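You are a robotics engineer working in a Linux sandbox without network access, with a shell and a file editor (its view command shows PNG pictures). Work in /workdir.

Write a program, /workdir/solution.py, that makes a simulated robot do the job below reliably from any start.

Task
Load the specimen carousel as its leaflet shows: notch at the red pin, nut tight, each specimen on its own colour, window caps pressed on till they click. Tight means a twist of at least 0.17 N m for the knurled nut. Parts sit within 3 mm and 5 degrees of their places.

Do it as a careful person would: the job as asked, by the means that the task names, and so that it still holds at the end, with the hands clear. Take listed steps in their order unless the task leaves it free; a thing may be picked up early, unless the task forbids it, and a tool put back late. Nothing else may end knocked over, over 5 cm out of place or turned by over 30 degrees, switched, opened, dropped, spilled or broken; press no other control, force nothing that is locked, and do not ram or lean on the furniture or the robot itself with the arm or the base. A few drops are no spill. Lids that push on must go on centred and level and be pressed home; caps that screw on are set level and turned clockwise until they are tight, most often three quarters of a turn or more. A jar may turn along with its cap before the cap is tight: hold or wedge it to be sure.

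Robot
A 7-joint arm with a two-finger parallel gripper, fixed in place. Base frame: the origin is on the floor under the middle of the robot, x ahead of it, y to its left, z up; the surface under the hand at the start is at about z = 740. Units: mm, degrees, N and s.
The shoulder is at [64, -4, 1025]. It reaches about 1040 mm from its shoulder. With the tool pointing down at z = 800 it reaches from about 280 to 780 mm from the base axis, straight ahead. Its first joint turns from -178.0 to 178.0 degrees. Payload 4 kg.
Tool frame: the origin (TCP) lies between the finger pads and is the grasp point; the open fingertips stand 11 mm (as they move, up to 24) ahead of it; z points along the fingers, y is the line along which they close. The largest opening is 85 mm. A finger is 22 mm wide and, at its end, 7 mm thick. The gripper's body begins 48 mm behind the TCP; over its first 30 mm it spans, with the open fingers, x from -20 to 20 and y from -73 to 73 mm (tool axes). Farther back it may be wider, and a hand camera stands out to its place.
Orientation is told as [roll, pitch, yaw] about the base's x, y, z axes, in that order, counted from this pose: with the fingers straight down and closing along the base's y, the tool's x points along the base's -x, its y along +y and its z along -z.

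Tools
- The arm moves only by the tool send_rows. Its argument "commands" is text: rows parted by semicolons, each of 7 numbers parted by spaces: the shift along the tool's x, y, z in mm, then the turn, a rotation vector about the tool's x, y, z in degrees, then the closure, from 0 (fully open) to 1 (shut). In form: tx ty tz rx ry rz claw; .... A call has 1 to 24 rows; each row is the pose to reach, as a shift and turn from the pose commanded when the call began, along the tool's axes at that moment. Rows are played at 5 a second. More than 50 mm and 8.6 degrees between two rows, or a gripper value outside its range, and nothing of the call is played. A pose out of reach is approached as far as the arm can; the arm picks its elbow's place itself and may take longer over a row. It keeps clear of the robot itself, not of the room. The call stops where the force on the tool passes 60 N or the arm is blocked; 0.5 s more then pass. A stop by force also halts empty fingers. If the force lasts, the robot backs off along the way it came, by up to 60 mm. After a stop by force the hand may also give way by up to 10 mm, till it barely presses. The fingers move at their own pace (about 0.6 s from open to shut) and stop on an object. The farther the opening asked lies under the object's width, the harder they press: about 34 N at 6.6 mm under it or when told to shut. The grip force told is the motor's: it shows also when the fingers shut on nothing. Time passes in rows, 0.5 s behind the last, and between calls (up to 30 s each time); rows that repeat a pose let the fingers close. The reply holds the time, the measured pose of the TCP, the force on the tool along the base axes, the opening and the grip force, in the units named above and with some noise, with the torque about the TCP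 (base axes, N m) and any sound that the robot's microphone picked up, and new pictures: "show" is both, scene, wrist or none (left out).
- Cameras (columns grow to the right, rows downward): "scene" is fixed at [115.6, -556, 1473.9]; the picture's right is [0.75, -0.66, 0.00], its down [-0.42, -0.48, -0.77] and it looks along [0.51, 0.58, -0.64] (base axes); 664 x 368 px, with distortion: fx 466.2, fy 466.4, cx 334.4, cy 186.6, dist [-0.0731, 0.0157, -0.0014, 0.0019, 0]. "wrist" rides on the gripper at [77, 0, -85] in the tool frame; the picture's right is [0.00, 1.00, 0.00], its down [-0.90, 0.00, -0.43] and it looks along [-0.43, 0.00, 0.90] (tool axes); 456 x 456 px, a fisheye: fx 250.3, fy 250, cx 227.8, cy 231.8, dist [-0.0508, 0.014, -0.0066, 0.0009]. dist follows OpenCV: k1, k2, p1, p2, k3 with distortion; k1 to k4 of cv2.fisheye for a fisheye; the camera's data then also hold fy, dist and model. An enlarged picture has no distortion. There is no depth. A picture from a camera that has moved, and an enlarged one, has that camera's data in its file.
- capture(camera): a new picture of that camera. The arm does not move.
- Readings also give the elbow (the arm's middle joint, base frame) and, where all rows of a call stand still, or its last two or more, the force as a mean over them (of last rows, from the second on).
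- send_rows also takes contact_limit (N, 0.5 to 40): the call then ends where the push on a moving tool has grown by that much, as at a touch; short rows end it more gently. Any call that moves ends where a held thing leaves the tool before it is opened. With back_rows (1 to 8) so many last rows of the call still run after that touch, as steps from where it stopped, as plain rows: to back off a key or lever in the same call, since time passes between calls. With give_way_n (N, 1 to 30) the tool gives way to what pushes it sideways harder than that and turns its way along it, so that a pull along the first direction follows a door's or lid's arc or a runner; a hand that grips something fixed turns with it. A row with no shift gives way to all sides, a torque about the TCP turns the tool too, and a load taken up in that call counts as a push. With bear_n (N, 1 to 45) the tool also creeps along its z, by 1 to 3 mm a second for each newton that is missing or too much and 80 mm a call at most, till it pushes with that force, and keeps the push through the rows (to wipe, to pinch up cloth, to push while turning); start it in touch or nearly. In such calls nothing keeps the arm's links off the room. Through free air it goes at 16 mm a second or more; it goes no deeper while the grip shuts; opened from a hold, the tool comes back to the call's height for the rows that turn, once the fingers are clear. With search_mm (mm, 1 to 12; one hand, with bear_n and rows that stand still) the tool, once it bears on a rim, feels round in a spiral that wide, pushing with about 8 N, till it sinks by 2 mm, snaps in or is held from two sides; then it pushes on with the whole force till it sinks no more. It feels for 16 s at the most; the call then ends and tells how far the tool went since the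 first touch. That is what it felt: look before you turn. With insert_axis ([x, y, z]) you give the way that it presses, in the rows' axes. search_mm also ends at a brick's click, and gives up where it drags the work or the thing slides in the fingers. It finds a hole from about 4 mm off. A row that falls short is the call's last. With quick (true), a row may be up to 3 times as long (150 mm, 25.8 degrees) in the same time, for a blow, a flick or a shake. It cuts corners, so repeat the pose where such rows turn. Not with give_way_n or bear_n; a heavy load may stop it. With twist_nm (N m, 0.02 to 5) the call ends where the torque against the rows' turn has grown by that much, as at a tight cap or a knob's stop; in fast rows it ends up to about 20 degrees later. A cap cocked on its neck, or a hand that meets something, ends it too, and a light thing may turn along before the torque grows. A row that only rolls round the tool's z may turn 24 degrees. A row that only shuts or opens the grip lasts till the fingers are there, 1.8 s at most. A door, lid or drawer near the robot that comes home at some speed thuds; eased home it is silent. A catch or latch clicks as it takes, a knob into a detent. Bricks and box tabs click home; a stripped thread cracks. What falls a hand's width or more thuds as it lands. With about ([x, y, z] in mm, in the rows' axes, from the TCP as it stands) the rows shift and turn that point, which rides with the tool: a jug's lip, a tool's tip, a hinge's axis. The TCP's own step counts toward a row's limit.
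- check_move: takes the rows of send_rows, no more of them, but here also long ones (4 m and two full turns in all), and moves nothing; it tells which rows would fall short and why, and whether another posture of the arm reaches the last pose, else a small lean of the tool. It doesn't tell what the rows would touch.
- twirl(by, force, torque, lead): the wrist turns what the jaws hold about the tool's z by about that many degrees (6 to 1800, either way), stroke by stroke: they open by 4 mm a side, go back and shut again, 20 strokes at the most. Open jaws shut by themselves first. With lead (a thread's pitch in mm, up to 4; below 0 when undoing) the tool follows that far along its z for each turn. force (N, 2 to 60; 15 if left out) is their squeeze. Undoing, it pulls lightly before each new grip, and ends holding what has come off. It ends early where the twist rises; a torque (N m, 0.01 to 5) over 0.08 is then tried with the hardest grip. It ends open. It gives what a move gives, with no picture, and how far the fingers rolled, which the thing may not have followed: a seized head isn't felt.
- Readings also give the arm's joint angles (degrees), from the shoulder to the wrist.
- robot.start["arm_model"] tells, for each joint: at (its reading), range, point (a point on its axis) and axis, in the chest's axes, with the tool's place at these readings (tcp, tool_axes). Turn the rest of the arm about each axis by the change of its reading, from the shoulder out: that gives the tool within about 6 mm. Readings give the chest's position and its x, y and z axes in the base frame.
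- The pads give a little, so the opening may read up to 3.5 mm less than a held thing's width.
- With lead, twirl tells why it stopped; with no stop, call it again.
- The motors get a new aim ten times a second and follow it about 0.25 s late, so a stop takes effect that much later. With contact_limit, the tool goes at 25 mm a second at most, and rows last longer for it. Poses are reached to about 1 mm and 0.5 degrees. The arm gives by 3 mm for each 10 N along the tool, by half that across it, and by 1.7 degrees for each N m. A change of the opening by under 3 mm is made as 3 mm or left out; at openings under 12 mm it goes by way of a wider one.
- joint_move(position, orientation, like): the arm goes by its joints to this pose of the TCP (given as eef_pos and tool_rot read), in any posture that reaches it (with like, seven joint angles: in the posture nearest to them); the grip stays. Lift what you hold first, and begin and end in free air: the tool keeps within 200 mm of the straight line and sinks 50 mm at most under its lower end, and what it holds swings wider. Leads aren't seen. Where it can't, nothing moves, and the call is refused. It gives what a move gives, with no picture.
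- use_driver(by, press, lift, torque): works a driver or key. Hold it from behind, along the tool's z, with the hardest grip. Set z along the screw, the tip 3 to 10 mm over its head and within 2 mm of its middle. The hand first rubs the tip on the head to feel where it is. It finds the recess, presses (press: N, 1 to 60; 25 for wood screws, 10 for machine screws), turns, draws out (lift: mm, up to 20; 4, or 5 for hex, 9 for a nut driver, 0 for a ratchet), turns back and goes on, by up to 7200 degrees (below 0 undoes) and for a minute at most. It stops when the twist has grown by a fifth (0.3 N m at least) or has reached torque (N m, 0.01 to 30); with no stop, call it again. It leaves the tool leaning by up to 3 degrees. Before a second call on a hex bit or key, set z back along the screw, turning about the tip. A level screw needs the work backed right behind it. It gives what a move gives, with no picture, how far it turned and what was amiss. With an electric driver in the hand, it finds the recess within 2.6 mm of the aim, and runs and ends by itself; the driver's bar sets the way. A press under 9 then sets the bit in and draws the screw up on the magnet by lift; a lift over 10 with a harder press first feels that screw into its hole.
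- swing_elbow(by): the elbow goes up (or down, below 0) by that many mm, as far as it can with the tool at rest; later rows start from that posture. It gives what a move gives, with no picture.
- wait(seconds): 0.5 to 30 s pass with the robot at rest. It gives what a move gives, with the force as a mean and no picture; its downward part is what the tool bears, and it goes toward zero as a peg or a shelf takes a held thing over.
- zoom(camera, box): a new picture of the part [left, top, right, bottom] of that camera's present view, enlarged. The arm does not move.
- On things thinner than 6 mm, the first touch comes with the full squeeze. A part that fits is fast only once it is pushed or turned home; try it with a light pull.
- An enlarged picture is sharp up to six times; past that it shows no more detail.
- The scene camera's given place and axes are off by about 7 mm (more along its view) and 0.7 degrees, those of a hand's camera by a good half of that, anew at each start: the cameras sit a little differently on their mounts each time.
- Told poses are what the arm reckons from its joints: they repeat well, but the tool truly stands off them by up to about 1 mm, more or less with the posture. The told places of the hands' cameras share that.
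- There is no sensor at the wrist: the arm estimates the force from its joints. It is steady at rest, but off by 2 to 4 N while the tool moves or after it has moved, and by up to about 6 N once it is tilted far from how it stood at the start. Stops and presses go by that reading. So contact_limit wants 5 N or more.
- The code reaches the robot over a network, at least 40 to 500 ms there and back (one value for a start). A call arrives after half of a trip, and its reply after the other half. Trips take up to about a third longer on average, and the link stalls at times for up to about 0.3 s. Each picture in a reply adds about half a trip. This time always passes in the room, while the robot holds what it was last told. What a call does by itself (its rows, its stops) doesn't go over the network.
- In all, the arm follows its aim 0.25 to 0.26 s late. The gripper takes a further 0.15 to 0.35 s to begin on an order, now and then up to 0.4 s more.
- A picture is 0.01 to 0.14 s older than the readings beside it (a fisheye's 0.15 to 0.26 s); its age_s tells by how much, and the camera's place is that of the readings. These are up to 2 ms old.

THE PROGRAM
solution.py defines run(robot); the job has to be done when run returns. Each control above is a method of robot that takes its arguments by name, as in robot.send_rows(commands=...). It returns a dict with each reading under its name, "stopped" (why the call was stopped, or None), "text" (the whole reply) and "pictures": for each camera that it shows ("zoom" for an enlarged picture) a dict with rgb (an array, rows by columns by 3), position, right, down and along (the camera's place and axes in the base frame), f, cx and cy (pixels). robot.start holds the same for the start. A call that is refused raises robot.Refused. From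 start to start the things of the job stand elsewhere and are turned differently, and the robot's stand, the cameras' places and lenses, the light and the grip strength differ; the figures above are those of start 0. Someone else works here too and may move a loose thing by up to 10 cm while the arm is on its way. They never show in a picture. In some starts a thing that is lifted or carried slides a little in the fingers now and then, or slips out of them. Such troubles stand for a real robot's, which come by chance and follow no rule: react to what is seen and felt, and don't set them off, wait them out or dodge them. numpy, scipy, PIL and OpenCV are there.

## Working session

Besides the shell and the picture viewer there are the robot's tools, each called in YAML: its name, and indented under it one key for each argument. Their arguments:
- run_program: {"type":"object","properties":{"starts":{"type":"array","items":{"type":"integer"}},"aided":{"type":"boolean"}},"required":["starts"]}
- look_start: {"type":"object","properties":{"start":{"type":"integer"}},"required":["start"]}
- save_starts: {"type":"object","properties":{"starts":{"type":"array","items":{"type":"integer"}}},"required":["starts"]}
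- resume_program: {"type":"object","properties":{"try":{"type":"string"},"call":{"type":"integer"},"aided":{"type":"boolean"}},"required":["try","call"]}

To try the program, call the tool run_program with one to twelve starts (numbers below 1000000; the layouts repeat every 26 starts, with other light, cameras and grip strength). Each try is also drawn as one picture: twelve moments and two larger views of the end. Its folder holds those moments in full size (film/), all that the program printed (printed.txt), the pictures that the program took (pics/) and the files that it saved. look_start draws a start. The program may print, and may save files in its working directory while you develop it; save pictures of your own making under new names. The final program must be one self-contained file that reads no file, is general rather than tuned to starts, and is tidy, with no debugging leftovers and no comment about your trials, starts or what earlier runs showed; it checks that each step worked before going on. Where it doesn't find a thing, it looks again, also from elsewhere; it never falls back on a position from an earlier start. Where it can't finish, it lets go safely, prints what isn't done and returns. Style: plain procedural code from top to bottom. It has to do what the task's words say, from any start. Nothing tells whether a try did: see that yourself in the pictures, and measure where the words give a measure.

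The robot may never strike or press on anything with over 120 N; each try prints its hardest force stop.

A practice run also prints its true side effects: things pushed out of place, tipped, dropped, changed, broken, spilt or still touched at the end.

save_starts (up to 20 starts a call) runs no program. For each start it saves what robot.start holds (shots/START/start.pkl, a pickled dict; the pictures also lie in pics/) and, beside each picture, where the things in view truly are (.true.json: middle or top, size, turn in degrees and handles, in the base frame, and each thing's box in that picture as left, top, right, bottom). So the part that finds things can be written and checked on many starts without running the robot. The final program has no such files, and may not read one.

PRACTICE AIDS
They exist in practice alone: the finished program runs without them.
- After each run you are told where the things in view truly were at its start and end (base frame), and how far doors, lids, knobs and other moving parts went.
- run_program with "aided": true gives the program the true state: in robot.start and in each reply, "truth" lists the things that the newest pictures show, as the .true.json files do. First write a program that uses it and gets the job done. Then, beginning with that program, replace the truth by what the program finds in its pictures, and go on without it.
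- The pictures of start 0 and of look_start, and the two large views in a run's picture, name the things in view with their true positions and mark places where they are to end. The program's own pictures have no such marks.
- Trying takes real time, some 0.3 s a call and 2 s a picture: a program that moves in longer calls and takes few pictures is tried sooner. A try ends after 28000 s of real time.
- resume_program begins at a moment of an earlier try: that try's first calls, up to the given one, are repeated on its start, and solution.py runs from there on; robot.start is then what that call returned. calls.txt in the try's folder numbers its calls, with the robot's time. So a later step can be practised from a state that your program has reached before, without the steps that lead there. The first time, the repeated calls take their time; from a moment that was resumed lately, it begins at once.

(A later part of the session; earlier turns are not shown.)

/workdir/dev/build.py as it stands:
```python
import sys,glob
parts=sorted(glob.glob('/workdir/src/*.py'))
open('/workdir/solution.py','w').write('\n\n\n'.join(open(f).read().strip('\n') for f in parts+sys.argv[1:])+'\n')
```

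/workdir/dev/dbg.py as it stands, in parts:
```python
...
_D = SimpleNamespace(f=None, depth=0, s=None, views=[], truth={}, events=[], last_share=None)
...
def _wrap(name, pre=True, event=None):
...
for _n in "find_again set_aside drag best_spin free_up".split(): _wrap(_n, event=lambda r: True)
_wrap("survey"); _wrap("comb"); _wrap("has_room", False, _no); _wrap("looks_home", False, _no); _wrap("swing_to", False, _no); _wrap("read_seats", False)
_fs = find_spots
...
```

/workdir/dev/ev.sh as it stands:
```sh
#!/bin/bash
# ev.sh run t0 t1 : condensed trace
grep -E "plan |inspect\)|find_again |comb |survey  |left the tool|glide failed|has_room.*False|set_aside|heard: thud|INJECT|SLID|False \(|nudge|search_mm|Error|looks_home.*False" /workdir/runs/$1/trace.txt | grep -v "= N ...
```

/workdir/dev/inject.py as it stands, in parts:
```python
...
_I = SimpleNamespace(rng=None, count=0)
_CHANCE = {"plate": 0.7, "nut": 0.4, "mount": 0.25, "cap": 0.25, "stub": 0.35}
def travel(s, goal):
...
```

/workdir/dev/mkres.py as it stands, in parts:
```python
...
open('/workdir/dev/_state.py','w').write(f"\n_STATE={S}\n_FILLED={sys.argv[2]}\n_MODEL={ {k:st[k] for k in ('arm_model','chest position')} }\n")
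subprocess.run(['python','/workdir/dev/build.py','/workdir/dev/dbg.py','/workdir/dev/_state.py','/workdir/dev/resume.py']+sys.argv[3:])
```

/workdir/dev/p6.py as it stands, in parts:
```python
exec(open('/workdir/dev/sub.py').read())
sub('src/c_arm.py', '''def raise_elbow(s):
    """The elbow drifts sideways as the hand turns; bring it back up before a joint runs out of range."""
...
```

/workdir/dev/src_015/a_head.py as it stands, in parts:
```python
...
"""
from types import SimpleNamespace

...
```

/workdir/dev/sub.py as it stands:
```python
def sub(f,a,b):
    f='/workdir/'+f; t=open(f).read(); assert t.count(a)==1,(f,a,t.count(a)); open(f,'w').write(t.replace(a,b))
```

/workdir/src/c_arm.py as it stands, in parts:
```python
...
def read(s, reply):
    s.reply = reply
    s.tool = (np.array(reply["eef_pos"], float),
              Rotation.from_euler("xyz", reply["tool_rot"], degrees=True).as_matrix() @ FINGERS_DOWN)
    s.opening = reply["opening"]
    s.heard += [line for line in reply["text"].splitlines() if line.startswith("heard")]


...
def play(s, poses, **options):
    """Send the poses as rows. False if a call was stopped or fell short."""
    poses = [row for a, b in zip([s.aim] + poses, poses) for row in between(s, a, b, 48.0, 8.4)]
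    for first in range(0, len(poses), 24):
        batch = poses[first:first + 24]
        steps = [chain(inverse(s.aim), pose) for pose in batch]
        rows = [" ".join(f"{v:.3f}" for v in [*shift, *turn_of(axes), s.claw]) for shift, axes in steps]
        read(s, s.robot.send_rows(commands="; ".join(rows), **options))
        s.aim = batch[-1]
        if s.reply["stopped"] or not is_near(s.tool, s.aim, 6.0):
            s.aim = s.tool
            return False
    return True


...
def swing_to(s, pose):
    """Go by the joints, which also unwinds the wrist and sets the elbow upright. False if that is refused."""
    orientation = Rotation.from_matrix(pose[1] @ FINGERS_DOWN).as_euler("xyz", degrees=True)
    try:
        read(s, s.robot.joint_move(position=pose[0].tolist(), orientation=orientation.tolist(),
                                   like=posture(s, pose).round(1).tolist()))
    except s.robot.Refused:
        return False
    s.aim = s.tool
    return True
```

```bash
cd /workdir && cat > dev/p7.py <<'EOF'
exec(open('/workdir/dev/sub.py').read())
sub('src/c_arm.py', '''upright. False if that is refused."""''', '''upright. Where there is no way, stay."""''')
sub('src/c_arm.py', '''    try:
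        read(s, s.robot.joint_move(''', '''    with suppress(s.robot.Refused):
        read(s, s.robot.joint_move(''')
sub('src/c_arm.py', '''    except s.robot.Refused:
        return False
    s.aim = s.tool
    return True
''', '''    s.aim = s.tool
''')
sub('src/a_head.py', 'from types import', 'from contextlib import suppress\nfrom types import')
sub('dev/dbg.py', '_wrap("swing_to", False, _no); ', '_wrap("withdraw", False, lambda r: not _D.s.tool[0][2] > 1000 or abs(_D.s.reply["joint angles"][4]) > 20); ')
sub('dev/inject.py', '"plate": 0.7, "nut": 0.4, "mount": 0.25, "cap": 0.25, "stub": 0.35', '"plate": 0.25, "nut": 0.4, "mount": 0.25, "cap": 0.2, "stub": 0.45')
EOF
python dev/p7.py; python dev/build.py dev/dbg.py dev/inject.py
```

```text
(no output)
```

run_program:
  starts: [39,40,41,59,60]
  aided: true

```text
start 39: the program ran to its end; ended at 2119 s after 831 calls; force stops 0; side effects: none; picture: runs/022_start39/film.png
truly, at the start (base frame, mm): carousel plate middle [704.0, 315.0, 762.0], turned -65.0 degrees; polished mount middle [577.0, 290.0, 761.0], turned -90.0 degrees; polished mount middle [577.0, 225.0, 761.0], turned -90.0 degrees; polished mount middle [502.0, 327.0, 749.0], turned -135.0 degrees; tall stub middle [520.0, -154.0, 761.0], turned 89.0 degrees; tall stub middle [762.0, 51.0, 761.0], turned -28.0 degrees; tall stub middle [585.0, -174.0, 761.0], turned 7.0 degrees; tall stub middle [537.0, -61.0, 761.0], turned -173.0 degrees; tall stub middle [505.0, -123.0, 749.0], turned 143.0 degrees; tall stub middle [584.0, -58.0, 761.0], turned -100.0 degrees; knurled nut middle [661.0, 205.0, 760.0], turned 82.0 degrees; window cap middle [714.0, -9.0, 762.0], turned 67.0 degrees; window cap middle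 [727.0, -85.0, 762.0], turned -90.0 degrees; window cap middle [738.0, -193.0, 762.0], turned 27.0 degrees; loading stand middle [652.0, 100.0, 781.0], turned -90.0 degrees; carousel kit board middle [652.0, 100.0, 750.0], turned -90.0 degrees
truly, at the end (base frame, mm): carousel plate middle [653.0, 100.0, 790.0], turned -90.0 degrees; polished mount middle [613.0, 100.0, 794.0], turned -110.0 degrees; polished mount middle [673.0, 65.0, 794.0], turned -120.0 degrees; polished mount middle [673.0, 134.0, 794.0], turned -105.0 degrees; tall stub middle [619.0, 66.0, 795.0], turned 47.0 degrees; tall stub middle [641.0, 54.0, 795.0], turned -129.0 degrees; tall stub middle [695.0, 89.0, 795.0], turned 153.0 degrees; tall stub middle [694.0, 111.0, 795.0], turned 157.0 degrees; tall stub middle [617.0, 152.0, 761.0], turned -120.0 degrees; tall stub middle [619.0, 134.0, 795.0], turned -54.0 degrees; knurled nut middle [653.0, 100.0, 809.0], turned 56.0 degrees; window cap middle [613.0, 100.0, 795.0], turned 1.0 degrees; window cap middle [672.0, 135.0, 795.0], turned -151.0 degrees; window cap middle [673.0, 65.0, 795.0], turned 112.0 degrees; loading stand middle [653.0, 100.0, 781.0], turned -90.0 degrees; carousel kit board middle [652.0, 100.0, 750.0], turned -90.0 degrees
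Not done: a stub is not in its seat, and the steps after it are left out
t=2119 219:INJECT(plate R118); 223:put(plate); 300:find_again(plate); 740:row 4: left ; 781:row 4: left ; 826:row 2: left ; 849:INJECT(stub R42); 853:put(stub); 886:find_again(stub); 934:INJECT(stub R91); 938:put(stub); 983:find_again(stub); 999:INJECT(stub R92); 1003:put(stub); 1100:find_again(stub); 1178:INJECT(stub R84); 1182:put(stub); 1228:find_again(stub); 1242:INJECT(stub R73); 1246:put(stub); 1315:find_again(stub); 1358:drag(); 1376:find_again(stub); 1376:free_up(stub stub); 1443:find_again(stub); 1503:find_again(stub); 1519:INJECT(stub R94); 1523:put(stub); 1587:find_again(stub); 1662:find_again(stub); 1719:search(stub); 1735:find_again(stub); 1758:search(stub); 1768:free_up(stub stub); 1811:drag(); 1826:find_again(stub); 1826:free_up(stub stub); 1826:free_up(stub stub); 1872:drag(); 1938:find_again(stub); 1938:free_up(stub stub); 2015:find_again(stub); 2081:free_up(stub stub)

start 40: the program ran to its end; ended at 1792 s after 723 calls; force stops 0; side effects: none; picture: runs/022_start40/film.png
truly, at the start (base frame, mm): carousel plate middle [704.0, 265.0, 762.0], turned -65.0 degrees; polished mount middle [577.0, 240.0, 761.0], turned -90.0 degrees; polished mount middle [541.0, 191.0, 761.0], turned -78.0 degrees; polished mount middle [504.0, 340.0, 749.0], turned -166.0 degrees; tall stub middle [585.0, -251.0, 761.0], turned 70.0 degrees; tall stub middle [499.0, -87.0, 746.0], turned -110.0 degrees; tall stub middle [483.0, -236.0, 749.0], turned -77.0 degrees; tall stub middle [534.0, -191.0, 761.0], turned 63.0 degrees; tall stub middle [537.0, -93.0, 761.0], turned 156.0 degrees; tall stub middle [757.0, 129.0, 761.0], turned -118.0 degrees; knurled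 nut middle [757.0, 71.0, 760.0], turned 48.0 degrees; window cap middle [763.0, -4.0, 762.0], turned -178.0 degrees; window cap middle [727.0, -135.0, 762.0], turned -90.0 degrees; window cap middle [703.0, -188.0, 762.0], turned 110.0 degrees
truly, at the end (base frame, mm): carousel plate middle [653.0, 49.0, 790.0], turned -90.0 degrees; polished mount middle [612.0, 49.0, 794.0], turned -78.0 degrees; polished mount middle [672.0, 14.0, 794.0], turned -134.0 degrees; polished mount middle [673.0, 84.0, 794.0], turned -157.0 degrees; tall stub middle [619.0, 16.0, 795.0], turned 102.0 degrees; tall stub middle [640.0, 3.0, 795.0], turned -134.0 degrees; tall stub middle [694.0, 38.0, 795.0], turned 12.0 degrees; tall stub middle [694.0, 60.0, 795.0], turned 35.0 degrees; tall stub middle [640.0, 95.0, 795.0], turned 174.0 degrees; tall stub middle [619.0, 83.0, 795.0], turned -20.0 degrees; knurled nut middle [652.0, 49.0, 809.0], turned 27.0 degrees; window cap middle [673.0, 84.0, 795.0], turned 77.0 degrees; window cap middle [672.0, 14.0, 795.0], turned -11.0 degrees; window cap middle [613.0, 49.0, 795.0], turned 49.0 degrees; loading stand middle [652.0, 49.0, 781.0], turned -90.0 degrees; carousel kit board middle [652.0, 50.0, 750.0], turned -90.0 degrees
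The carousel is loaded.
t=1792 553:INJECT(mount R92); 557:put(mount); 582:find_again(mount); 626:INJECT(cap R81); 630:put(cap); 676:find_again(cap); 693:row 10: left; 693:put(cap); 728:find_again(cap); 760:row 4: left ; 804:row 4: left ; 879:find_again(cap); 946:find_again(cap); 982:row 4: left ; 1007:INJECT(stub R43); 1011:put(stub); 1044:find_again(stub); 1101:INJECT(stub R91); 1106:put(stub); 1133:find_again(stub); 1183:INJECT(stub R76); 1187:put(stub); 1232:find_again(stub); 1295:find_again(stub); 1349:find_again(stub); 1435:row 19: left; 1435:put(stub); 1479:find_again(stub); 1515:INJECT(stub R87); 1519:put(stub); 1566:find_again(stub); 1618:find_again(stub); 1719:find_again(stub)

start 41: the program ran to its end; ended at 1345 s after 533 calls; force stops 0; side effects: none; picture: runs/022_start41/film.png
truly, at the start (base frame, mm): carousel plate middle [704.0, 365.0, 762.0], turned -65.0 degrees; polished mount middle [505.0, 330.0, 754.0], turned 12.0 degrees; polished mount middle [577.0, 275.0, 761.0], turned -90.0 degrees; polished mount middle [505.0, 281.0, 754.0], turned -57.0 degrees; tall stub middle [615.0, -178.0, 749.0], turned -53.0 degrees; tall stub middle [819.0, 126.0, 749.0], turned 106.0 degrees; tall stub middle [498.0, -90.0, 746.0], turned -88.0 degrees; tall stub middle [550.0, -64.0, 761.0], turned 85.0 degrees; tall stub middle [557.0, -120.0, 761.0], turned 145.0 degrees; tall stub middle [742.0, 242.0, 761.0], turned -170.0 degrees; knurled nut middle [659.0, 240.0, 760.0], turned 23.0 degrees; window cap middle [766.0, 52.0, 762.0], turned -93.0 degrees; window cap middle [727.0, -35.0, 762.0], turned -90.0 degrees; window cap middle [771.0, -156.0, 762.0], turned -25.0 degrees; loading stand middle [652.0, 150.0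, 781.0], turned -90.0 degrees; carousel kit board middle [652.0, 150.0, 750.0], turned -90.0 degrees
truly, at the end (base frame, mm): carousel plate middle [653.0, 150.0, 790.0], turned -90.0 degrees; polished mount middle [613.0, 150.0, 794.0], turned -153.0 degrees; polished mount middle [673.0, 115.0, 794.0], turned -152.0 degrees; polished mount middle [673.0, 184.0, 794.0], turned 128.0 degrees; tall stub middle [619.0, 115.0, 795.0], turned -24.0 degrees; tall stub middle [641.0, 103.0, 795.0], turned 91.0 degrees; tall stub middle [694.0, 139.0, 795.0], turned 30.0 degrees; tall stub middle [695.0, 161.0, 795.0], turned 131.0 degrees; tall stub middle [641.0, 196.0, 795.0], turned 165.0 degrees; tall stub middle [619.0, 183.0, 795.0], turned -130.0 degrees; knurled nut middle [653.0, 150.0, 809.0], turned 155.0 degrees; window cap middle [673.0, 184.0, 795.0], turned 7.0 degrees; window cap middle [673.0, 115.0, 795.0], turned -23.0 degrees; window cap middle [613.0, 150.0, 795.0], turned -14.0 degrees; loading stand middle [653.0, 150.0, 781.0], turned -90.0 degrees; carousel kit board middle [652.0, 150.0, 750.0], turned -90.0 degrees
The carousel is loaded.
t=1345 675:row 4: left ; 746:INJECT(cap R40); 750:put(cap); 783:find_again(cap); 818:INJECT(stub R65); 822:put(stub); 866:find_again(stub); 1050:find_again(stub); 1098:find_again(stub); 1199:find_again(stub); 1260:find_again(stub); 1278:INJECT(stub R43); 1282:put(stub); 1315:find_again(stub)

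start 59: the program ran to its end; ended at 1408 s after 596 calls; force stops 0; side effects: carousel cap on the floor; picture: runs/022_start59/film.png
truly, at the start (base frame, mm): carousel plate middle [685.0, -310.0, 762.0], turned -110.0 degrees; polished mount middle [578.0, -238.0, 761.0], turned -135.0 degrees; polished mount middle [528.0, -248.0, 761.0], turned 54.0 degrees; polished mount middle [624.0, -192.0, 761.0], turned -135.0 degrees; tall stub middle [214.0, -580.0, 761.0], turned -102.0 degrees; tall stub middle [470.0, -542.0, 761.0], turned 74.0 degrees; tall stub middle [221.0, -633.0, 749.0], turned -74.0 degrees; tall stub middle [273.0, -601.0, 761.0], turned -56.0 degrees; tall stub middle [321.0, -478.0, 761.0], turned -110.0 degrees; tall stub middle [581.0, -512.0, 761.0], turned -25.0 degrees; knurled nut middle [635.0, -430.0, 760.0], turned 163.0 degrees; window cap middle [511.0, -561.0, 762.0], turned -119.0 degrees; window cap middle [434.0, -597.0, 762.0], turned -45.0 degrees; window cap middle [319.0, -702.0, 757.0], turned -123.0 degrees; loading stand middle [496.0, -426.0, 781.0], turned -135.0 degrees; carousel kit board middle [496.0, -426.0, 750.0], turned -135.0 degrees
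truly, at the end (base frame, mm): carousel plate middle [496.0, -426.0, 790.0], turned -135.0 degrees; polished mount middle [467.0, -398.0, 794.0], turned -155.0 degrees; polished mount middle [485.0, -464.0, 794.0], turned 34.0 degrees; polished mount middle [534.0, -416.0, 794.0], turned -155.0 degrees; tall stub middle [214.0, -580.0, 761.0], turned -102.0 degrees; tall stub middle [470.0, -542.0, 761.0], turned 74.0 degrees; tall stub middle [221.0, -633.0, 749.0], turned -74.0 degrees; tall stub middle [273.0, -601.0, 761.0], turned -56.0 degrees; tall stub middle [321.0, -478.0, 761.0], turned -110.0 degrees; tall stub middle [581.0, -512.0, 761.0], turned -25.0 degrees; knurled nut middle [496.0, -426.0, 809.0], turned 81.0 degrees; window cap middle [534.0, -416.0, 795.0], turned -179.0 degrees; window cap middle [486.0, -465.0, 795.0], turned 39.0 degrees; window cap middle [657.0, 377.0, 10.0], turned -57.0 degrees; loading stand middle [496.0, -426.0, 781.0], turned -135.0 degrees; carousel kit board middle [496.0, -426.0, 750.0], turned -135.0 degrees
Not done: a cap is not in its seat, and the steps after it are left out
t=1408 216:INJECT(nut R46); 220:put(nut); 260:find_again(nut); 313:find_again(nut); 345:row 19: left; 345:put(nut); 391:find_again(nut); 424:find_again(nut); 437:INJECT(nut R47); 441:put(nut); 487:find_again(nut); 529:find_again(nut); 543:INJECT(nut R1); 547:put(nut); 578:find_again(nut); 903:search(mount); 948:row 5: left ; 971:INJECT(cap R40); 975:put(cap); 1007:find_again(cap); 1035:pick(cap); 1071:find_again(cap); 1093:row 23: left; 1093:put(cap); 1096:heard: thud, thud; 1280:find_again(cap)

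start 60: the program ran to its end; ended at 2520 s after 1030 calls; force stops 0; side effects: none; picture: runs/022_start60/film.png
truly, at the start (base frame, mm): carousel plate middle [704.0, 215.0, 762.0], turned -65.0 degrees; polished mount middle [577.0, 190.0, 761.0], turned -90.0 degrees; polished mount middle [577.0, 125.0, 761.0], turned -90.0 degrees; polished mount middle [500.0, 277.0, 749.0], turned -145.0 degrees; tall stub middle [623.0, -327.0, 749.0], turned 117.0 degrees; tall stub middle [683.0, -66.0, 761.0], turned -111.0 degrees; tall stub middle [552.0, -277.0, 761.0], turned 101.0 degrees; tall stub middle [598.0, -267.0, 761.0], turned -11.0 degrees; tall stub middle [603.0, -231.0, 761.0], turned 164.0 degrees; tall stub middle [777.0, -35.0, 761.0], turned -56.0 degrees; knurled nut middle [702.0, 89.0, 760.0], turned 160.0 degrees; window cap middle [727.0, -115.0, 762.0], turned -90.0 degrees; window cap middle [752.0, -185.0, 762.0], turned -21.0 degrees; window cap middle [744.0, -324.0, 756.0], turned 154.0 degrees
truly, at the end (base frame, mm): carousel plate middle [652.0, 0.0, 790.0], turned -91.0 degrees; polished mount middle [612.0, 1.0, 794.0], turned -112.0 degrees; polished mount middle [671.0, -35.0, 794.0], turned -60.0 degrees; polished mount middle [673.0, 35.0, 794.0], turned -151.0 degrees; tall stub middle [618.0, -33.0, 795.0], turned -58.0 degrees; tall stub middle [639.0, -46.0, 795.0], turned -168.0 degrees; tall stub middle [694.0, -12.0, 795.0], turned 164.0 degrees; tall stub middle [694.0, 10.0, 795.0], turned -86.0 degrees; tall stub middle [641.0, 47.0, 795.0], turned -168.0 degrees; tall stub middle [620.0, 35.0, 795.0], turned 17.0 degrees; knurled nut middle [652.0, 0.0, 809.0], turned 35.0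 degrees; window cap middle [673.0, 34.0, 795.0], turned -161.0 degrees; window cap middle [672.0, -35.0, 795.0], turned 68.0 degrees; window cap middle [612.0, 1.0, 795.0], turned -97.0 degrees; loading stand middle [652.0, 0.0, 781.0], turned -90.0 degrees; carousel kit board middle [652.0, 0.0, 750.0], turned -90.0 degrees
The carousel is loaded.
t=2520 197:INJECT(plate R11); 201:put(plate); 424:find_again(plate); 554:INJECT(nut R58); 558:put(nut); 603:find_again(nut); 678:find_again(nut); 691:INJECT(nut R52); 696:put(nut); 857:find_again(nut); 920:find_again(nut); 981:find_again(nut); 995:INJECT(nut R6); 1000:put(nut); 1191:find_again(nut); 1246:find_again(nut); 1296:find_again(nut); 1582:INJECT(mount R86); 1586:put(mount); 1612:find_again(mount); 1674:search(mount); 1722:row 4: left ; 1816:find_again(cap); 1879:INJECT(stub R89); 1883:put(stub); 1931:find_again(stub); 2030:search(stub); 2060:INJECT(stub R56); 2065:put(stub); 2107:find_again(stub); 2212:find_again(stub); 2271:search(stub); 2290:find_again(stub); 2307:has_room(stub); 2307:best_spin(stub); 2387:find_again(stub); 2442:find_again(stub)
```

```bash
cd /workdir; dev/ev.sh 022_start59 950 1110 260; echo; dev/ev.sh 022_start39 1500 2120 200; grep -h "left the tool" runs/0{11,12,15,16,18,22}*/trace.txt | grep -v "glide failed" | grep -v "open 2[12]\." | sed -e 's/  */ /g' -e 's/send_rows {} //' -e 's/F \[.*stopped in//' -e 's/: the held.*//' | awk '{printf "%s | ", $0}' | cut -c1-2500
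```

```text
 956.7 plan 1.6 goal(final=True entry=18.0 drop=0.0 b[ 17.6 -35.1 33. ] tilt 0.0@107) pitch 0 inhand [ 0. 0. 22.] j [-58. 71. 0. 32. -0. 77. -2.] [-48. 55. 0. 61. 0. 64. 73.]
 970.7 INJECT b[ 17.6 -34.8 76.8] tilt 0.4@-98
 974.6 = False (put) 
 974.6 find_again <cap brass 0.10 b[ 17.3 -35.3 100.6] tilt 0.0@0 err[-1. -0.2 66.6] ttilt 0> False
 982.0 = <cap brass 0.05 b[ 17.6 -35.3 34.1] tilt 0.8@-73 err[-0.7 -0.6 0.1] ttilt 0> (inspect) 
 982.0 survey
 1007.2 = <cap brass 0.05 b[ 17.5 -34.9 34.4] tilt 0.7@-105 err[-0.6 -0.2 0.4] ttilt 0> (inspect) 
 1018.2 glide failed #426 ([ 484.3 -464.7 874.1] lean 0) ([ 484.7 -464.6 853.9] lean 0) [-45.7, 52.6, 4.6, 59.1, -4.1, 67.9, -55.0] None
 1026.2 plan 12.2 goal(final=False entry=0.0 drop=0 b[-215. -0. -12.] tilt 0.0@160) pitch 45 inhand [ 7.5 0. 21. ] j [-64. 74. 0. 28. 15. 72. 108.] [-35. 65. 0. 68. 11. 91. 11.]
 1034.7 = False (pick) 
 1034.7 find_again <cap brass 0.06 b[ 67.4 -315.5 -3.5] tilt 29.1@-132 err[-0.9 0.6 0.2] ttilt 30> False
 1051.0 = <cap brass 0.08 b[ 67.9 -316. -3.2] tilt 29.4@-135 err[-1.2 0.1 0.6] ttilt 30> (inspect) 
 1051.0 survey
 1070.6 plan 14.1 goal(final=False entry=0.0 drop=3 b[-215. -0. -9.] tilt 0.0@160) pitch 45 inhand [ 5. 0. 16.] j [-64. 73. 0. 30. 15. 70. 106.] [-35. 65. 0. 68. 11. 91. 11.]
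 1087.3 #460 send_rows {} p [352.3, -278.3, 780.4] F [1.1, 0.7, -0.5] open 22.8 q [-43, 65, -17, 68, 22, 94, 2] stopped in row 23: the held thing left the tool
 1092.6 glide failed #460 ([ 352.3 -277.8 779.9] lean 45) ([ 352.3 -278.3 780.4] lean 45) [-43.4, 65.4, -16.9, 67.9, 22.3, 94.5, 1.9] stopped in row 23: the held thing left the tool
 1092.6 = False (put) 
 1092.6 find_again <cap brass 0.08 b[-214.6 -0.4 3.5] tilt 0.1@70 err[ 50.7 -51.6 8.5] ttilt 90> False
 1092.6 #461 send_rows {} p [368.9, -218.4, 801.3] F [1.2, 0.1, 1.4] open 85.0 q [-50, 34, -20, 117, 21, 32, -15] heard: thud, thud
 1098.8 survey

 1503.0 = <stub orange 0.19 b[ -91.4 -174.6 0. ] tilt 0.0@69 err[-0.2 1.5 -1. ] ttilt 0> (inspect) 
 1503.0 plan 10.9 goal(final=True entry=7.0 drop=0.0 b[ 40.8 -10.2 34.1] tilt 0.0@149) pitch 0 inhand [ 0. 0. 23.] j [-8. 44. 0. 93. 0. 43. -2.] [ 8. 57. 0. 57. 0. 67. 52.]
 1518.9 INJECT b[ 52. -77.1 54.6] tilt 0.2@158
 1522.8 = False (put) 
 1522.8 find_again <stub orange 0.19 b[ 52. -77.4 77.9] tilt 0.2@158 err[-15.8 -2.4 80.9] ttilt 90> False
 1530.1 survey
 1567.6 = <stub white 0.32 b[-37.5 53. 18. ] tilt 180.0@-156 err[-1.1 1.1 -0. ] ttilt 180> (inspect) 
 1587.4 = <stub orange 0.12 b[ 59.4 -75.3 6.3] tilt 90.0@6 err[0.7 0.6 0.3] ttilt 90> (inspect) 
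 1587.4 plan 47.4 goal(final=False entry=0.0 drop=0 b[-211.2 -8.2 -5.7] tilt 90.0@115) pitch 90 inhand [-0. -0. 21.] j [ 2. 64. 0. 49. 0. 67. 4.] [ 15. 37. 0. 117. -0. 26. 99.]
 1641.6 find_again <stub orange 0.12 b[-211.2 -8.2 -5.7] tilt 90.0@115 err[-1.6 0.2 0.3] ttilt 90> True
 1662.1 = <stub orange 0.14 b[-210.4 -7.5 -5.7] tilt 90.0@116 err[-0.9 0.8 0.3] ttilt 90> (inspect) 
 1662.1 plan 40.2 goal(final=False entry=4.0 drop=3 b[ -20. -175. 4.] tilt 0.0@0) pitch 45 inhand [ 5. 0. 23.] j [ 48. 52. 0. 112. 55. 53. 19.] [ -2. 47. 0. 127. -15. -39. 2.]
 1716.7 #714 send_rows {'bear_n': 14, 'search_mm': 4, 'insert_axis': [-0.712, 0.0074, 0.7021]} p [613.6, -69.9, 778.5] F [-0.8, -1.9, 0.4] open 12.5 q [-23, 53, -28, 127, 151, 51, -151] the tool went 
 1722.3 find_again <stub orange 0.14 b[ -20. -175. 1.] tilt 0.0@0 err[1.2 0.1 0. ] ttilt 0> True
 1735.2 = <stub orange 0.21 b[ -21.7 -174.6 0. ] tilt 0.0@-166 err[-0.5 0.4 -1. ] ttilt 0> (inspect) 
 1735.2 plan 10.9 goal(final=True entry=7.0 drop=0.0 b[ 40.8 -10.2 34.1] tilt 0.0@149) pitch 0 inhand [ 0. 0. 23.] j [-7. 51. 0. 76. -0. 52. 2.] [ 8. 57. 0. 57. 0. 67. 52.]
 1754.8 #733 send_rows {'bear_n': 14, 'search_mm': 4, 'insert_axis': [0.0052, 0.0122, 0.9999]} p [694.5, 87.9, 819.1] F [0.5, 0.4, -0.4] open 12.9 q [3, 58, -11, 56, 9, 67, 48] the tool went since the
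 1767.8 plan 60.0 None
 1767.8 plan 60.0 None
 1767.8 plan 60.0 None
 1767.8 plan 60.0 None
 1767.8 = False (free_up) 5cpu
 1810.6 find_again <stub blue 0.27 b[ 8.2 -71. 6.3] tilt 90.0@23 err[6.8 8.5 0.3] ttilt 90> True
 1826.2 = <stub blue 0.18 b[ 0.5 -76.8 6.3] tilt 90.0@6 err[-0.3 0.1 0.4] ttilt 90> (inspect) 
 1826.2 plan 60.0 None
 1826.2 plan 60.0 None
 1826.2 plan 60.0 None
 1826.2 plan 60.0 None
 1826.2 = False (free_up) 4cpu
 1872.5 find_again <stub blue 0.18 b[ 0.5 -76.8 6.3] tilt 90.0@6 err[20.7 10.1 0.4] ttilt 90> True
 1880.5 survey
 1918.0 = <stub white 0.34 b[-37.5 53.1 18. ] tilt 180.0@145 err[-1.1 1.2 -0. ] ttilt 180> (inspect) 
 1938.5 = <stub blue 0.14 b[-19.4 -86. 6.3] tilt 90.0@3 err[0.9 0.5 0.4] ttilt 90> (inspect) 
 1938.5 plan 60.0 None
 1938.5 plan 60.0 None
 1938.5 plan 60.0 None
 1938.5 plan 45.5 goal(final=False entry=0.0 drop=0 b[-211.2 -8.2 -5.7] tilt 90.0@115) pitch 90 inhand [ 5. 0. 22.] j [ 1. 52. 0. 75. -0. 52. 2.] [ 15. 37. 0. 117. -0. 26. 100.]
 1993.9 find_again <stub blue 0.14 b[-211.2 -8.2 -5.7] tilt 90.0@115 err[-0.6 0.2 0.3] ttilt 90> True
 2014.7 = <stub blue 0.14 b[-210.4 -7.6 -5.7] tilt 90.0@116 err[0.1 0.7 0.3] ttilt 90> (inspect) 
 2014.7 plan 60.0 None
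 2014.7 plan 60.0 None
 2014.7 plan 30.4 goal(final=True entry=7.0 drop=0.0 b[-13.2 -45.9 34. ] tilt 0.0@154) pitch 45 inhand [ 5. 0. 23.] j [ 48. 52. 0. 112. 55. 53. 19.] [-18. 59. 0. 74. -47. 69. 130.]
 2080.8 plan 60.0 None
 2080.8 plan 60.0 None
 2080.8 = False (free_up) 5cpu
 565.1 #201 p [722.0, 84.6, 861.3]  row 11 |  920.2 #351 p [721.8, 83.8, 845.2]  row 4 |  965.0 #373 p [662.6, 48.9, 852.8]  row 4 |  207.4 #109 p [431.4, -321.9, 843.9]  row 9 |  908.6 #366 p [220.9, -633.2, 804.0]  row 4 |  1114.8 #461 p [421.4, -472.6, 862.0]  row 10 |  1240.1 #516 p [508.3, -527.5, 853.3]  row 7 |  754.6 #298 p [673.6, -36.5, 850.9]  row 4 |  897.5 #374 p [497.5, 32.0, 829.0]  row 14 |  991.6 #423 p [640.5, -47.4, 845.5]  row 6 |  1167.0 #499 p [466.3, -197.5, 797.4]  row 4 |  538.5 #206 p [769.1, -178.5, 814.4]  row 4 |  768.0 #327 p [676.2, 148.8, 815.1]  row 4 |  553.3 #182 p [537.5, 18.0, 820.2]  row 8 |  1076.9 #410 p [566.0, -141.4, 816.7]  row 14 |  482.4 #165 p [576.8, 174.0, 815.7]  row 4 |  648.0 #221 p [671.7, 133.7, 842.6]  row 4 |  542.5 #190 p [761.3, -3.3, 814.5]  row 4 |  660.9 #255 p [727.4, -134.5, 814.1]  row 4 |  622.2 #212 p [671.1, 185.0, 829.2]  row 3 |  833.8 #319 p [607.5, -123.7, 816.1]  row 6 |  689.5 #218 p [670.9, 63.9, 849.3]  row 4 |  598.2 #231 p [328.7, -578.0, 819.4]  row 8 |  773.3 #330 p [556.1, -363.8, 843.3]  row 14 |  903.2 #396 p [547.4, -304.5, 811.5]  row 7 |  712.6 #248 p [754.4, -130.9, 827.6]  row 7 |  738.5 #276 p [671.9, 135.9, 849.1]  row 4 |  824.2 #320 p [674.8, 66.1, 829.2]  row 2 |  690.4 #253 p [564.7, -55.0, 827.9]  row 10 |  1430.9 #576 p [618.9, 178.5, 808.0]  row 19 |  340.9 #166 p [625.6, -312.3, 807.4]  row 19 |  1720.6 #697 p [673.2, 35.6, 848.8]  row 4 | 
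```

View /workdir/runs/022_start59/film.png

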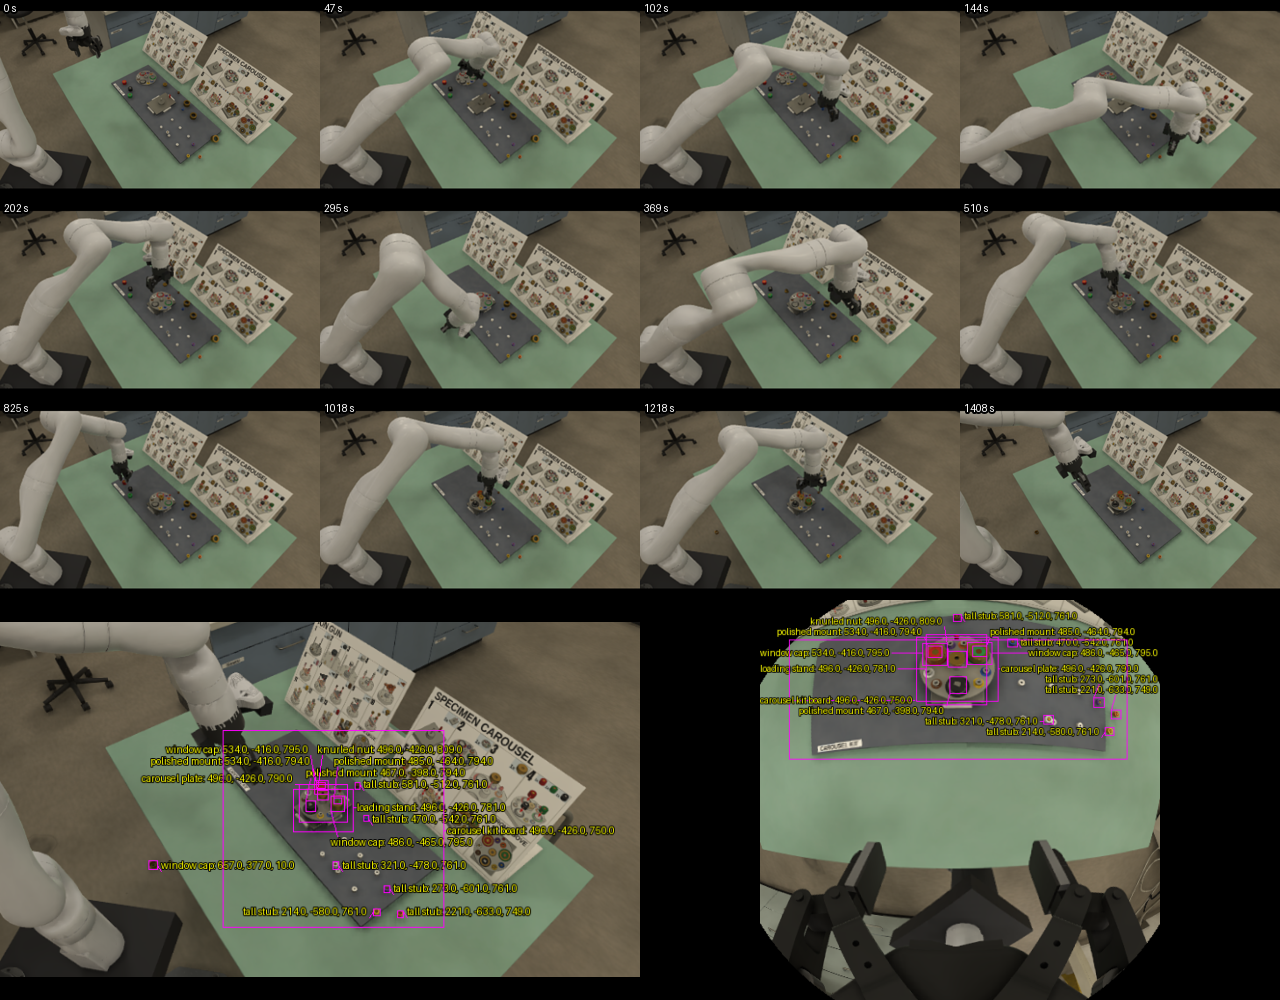

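```bash
cd /workdir && awk '$1>=1026 && $1<=1093' runs/022_start59/trace.txt | grep -E " q \[|match" | sed -e 's/  */ /g' | cut -c1-200; sed -n '456,461p' runs/022_start59/calls.txt; for r in runs/0{12,15,22}*/trace.txt; do grep -A3 "glide failed.*left the tool" $r | grep "find_again  " | sed -e 's/  */ /g' | cut -c1-120; done
```

```text
 1026.2 match 559 0.95 b[ 17.9 -35.3 33.1] tilt 0.7@-116 [v429 v431]
 1026.2 match 323 0.62 b[ 18.1 -35.6 53.4] tilt 178.7@81 [v429 v431]
 1034.7 match 189 0.86 b[ 67.8 -316. -3.5] tilt 29.1@-135 [v433]
 1080.7 match 185 0.85 b[ 67.8 -316.4 -3.2] tilt 29.4@-136 [v455]
 1080.7 #456 send_rows {'contact_limit': 10} p [316.9, -702.1, 785.7] F [0.2, 0.3, -0.2] open 42.3 q [-70, 75, -29, 29, 44, 75, 99] 
 1082.5 #457 send_rows {'contact_limit': 8} p [316.4, -701.6, 774.2] F [0.2, 1.7, 0.9] open 42.3 q [-70, 76, -29, 29, 44, 74, 99] 
 1087.3 #460 send_rows {} p [352.3, -278.3, 780.4] F [1.1, 0.7, -0.5] open 22.8 q [-43, 65, -17, 68, 22, 94, 2] stopped in row 23: the held thing left the tool; the commanded pose is now the measured 
 1092.6 #461 send_rows {} p [368.9, -218.4, 801.3] F [1.2, 0.1, 1.4] open 85.0 q [-50, 34, -20, 117, 21, 32, -15] heard: thud, thud
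456 1084.0 s send_rows
457 1086.0 s send_rows
458 1087.3 s send_rows
459 1092.6 s send_rows
460 1095.6 s send_rows
461 1095.7 s zoom
 901.0 find_again <stub white 0.13 b[-156.2 33.2 41.6] tilt 0.3@154 err[ 70.8 -17.1 56.6] ttilt 90> False
 993.4 find_again <stub blue 0.15 b[-14. -46. 58.8] tilt 0.1@90 err[-54.9 -36.4 24.8] ttilt 0> False
 1168.5 find_again <stub yellow 0.16 b[-176.9 -203. 24.7] tilt 90.0@147 err[-34.6 11.6 30.7] ttilt 90> False
 540.0 find_again <cap brass 0.20 b[ 121.7 -127.9 29.7] tilt 0.0@99 err[ 1.1 -0.6 29.7] ttilt 0> False
 769.2 find_again <cap brass 0.27 b[ 20.6 199.2 30.4] tilt 0.1@-165 err[ 0.7 0.7 30.4] ttilt 0> False
 559.7 find_again <mount green 0.11 b[-116.2 17.3 59.4] tilt 0.2@-108 err[ 10.5 -46.2 59.4] ttilt 0> False
 1080.4 find_again <mount green 0.13 b[-87.6 -90.5 32.4] tilt 0.3@-104 err[ 21.2 -39.1 32.4] ttilt 0> False
 483.6 find_again <mount green 0.14 b[-76.7 124.8 31.1] tilt 0.3@20 err[-1.2 0. 31.1] ttilt 0> False
 693.2 find_again <cap brass 0.05 b[ -86.9 -105.1 43.3] tilt 0.5@124 err[-24. 33.7 43.3] ttilt 0> False
 1435.3 find_again <stub yellow 0.35 b[-27.8 128.5 34.7] tilt 89.8@177 err[28.3 33.7 28.8] ttilt 90> False
 345.4 find_again <nut brass 0.06 b[ 26.2 173. 32. ] tilt 14.1@30 err[68.3 9.7 29.7] ttilt 50> False
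 1092.6 find_again <cap brass 0.08 b[-214.6 -0.4 3.5] tilt 0.1@70 err[ 50.7 -51.6 8.5] ttilt 90> False
```

```bash
cd /workdir && ls src dev && wc -l src/*.py
```

```text
dev:
_state.py
base0.py
build.py
cal.pkl
dbg.py
e1.py
e2.py
e3.py
e4.py
e5.py
e6.py
ev.sh
g.pkl
g2.pkl
inject.py
lib.py
meas.py
meas2.py
mkres.py
mont.py
p1.py
p13.py
p13b.py
p2.py
p3.py
p4.py
p5.py
p6.py
p7.py
rect0.py
resume.py
side.py
src_009
src_012
src_015
sub.py
t15.py
t16.py
t_board.py
t_cal.py
t_cal2.py
t_col.py
t_dims.py
t_fp.py
t_hold.py
t_hold2.py
t_hold3.py
t_home.py
t_home2.py
t_id.py
t_inv.py
t_lag.py
t_lay.py
t_lf.py
t_lf2.py
t_p2.py
t_pl.py
t_plan.py
t_pop.py
t_post.py
t_rec.py
t_route.py
t_sp.py
t_sp2.py
t_sv.py
t_tone.py
t_turn.py
task_drag.py
task_w.py
v1.py
v2.py
v3.py
v4.py
v5.py

src:
a_head.py
b_kit.py
c_arm.py
c_map.py
d_cam.py
e_fit.py
f_find.py
g_look.py
h_plan.py
i_seat.py
j_hand.py
k_main.py
  108 src/a_head.py
  111 src/b_kit.py
  115 src/c_arm.py
  163 src/c_map.py
  107 src/d_cam.py
  168 src/e_fit.py
  175 src/f_find.py
  149 src/g_look.py
  161 src/h_plan.py
   83 src/i_seat.py
  200 src/j_hand.py
  138 src/k_main.py
 1678 total
```

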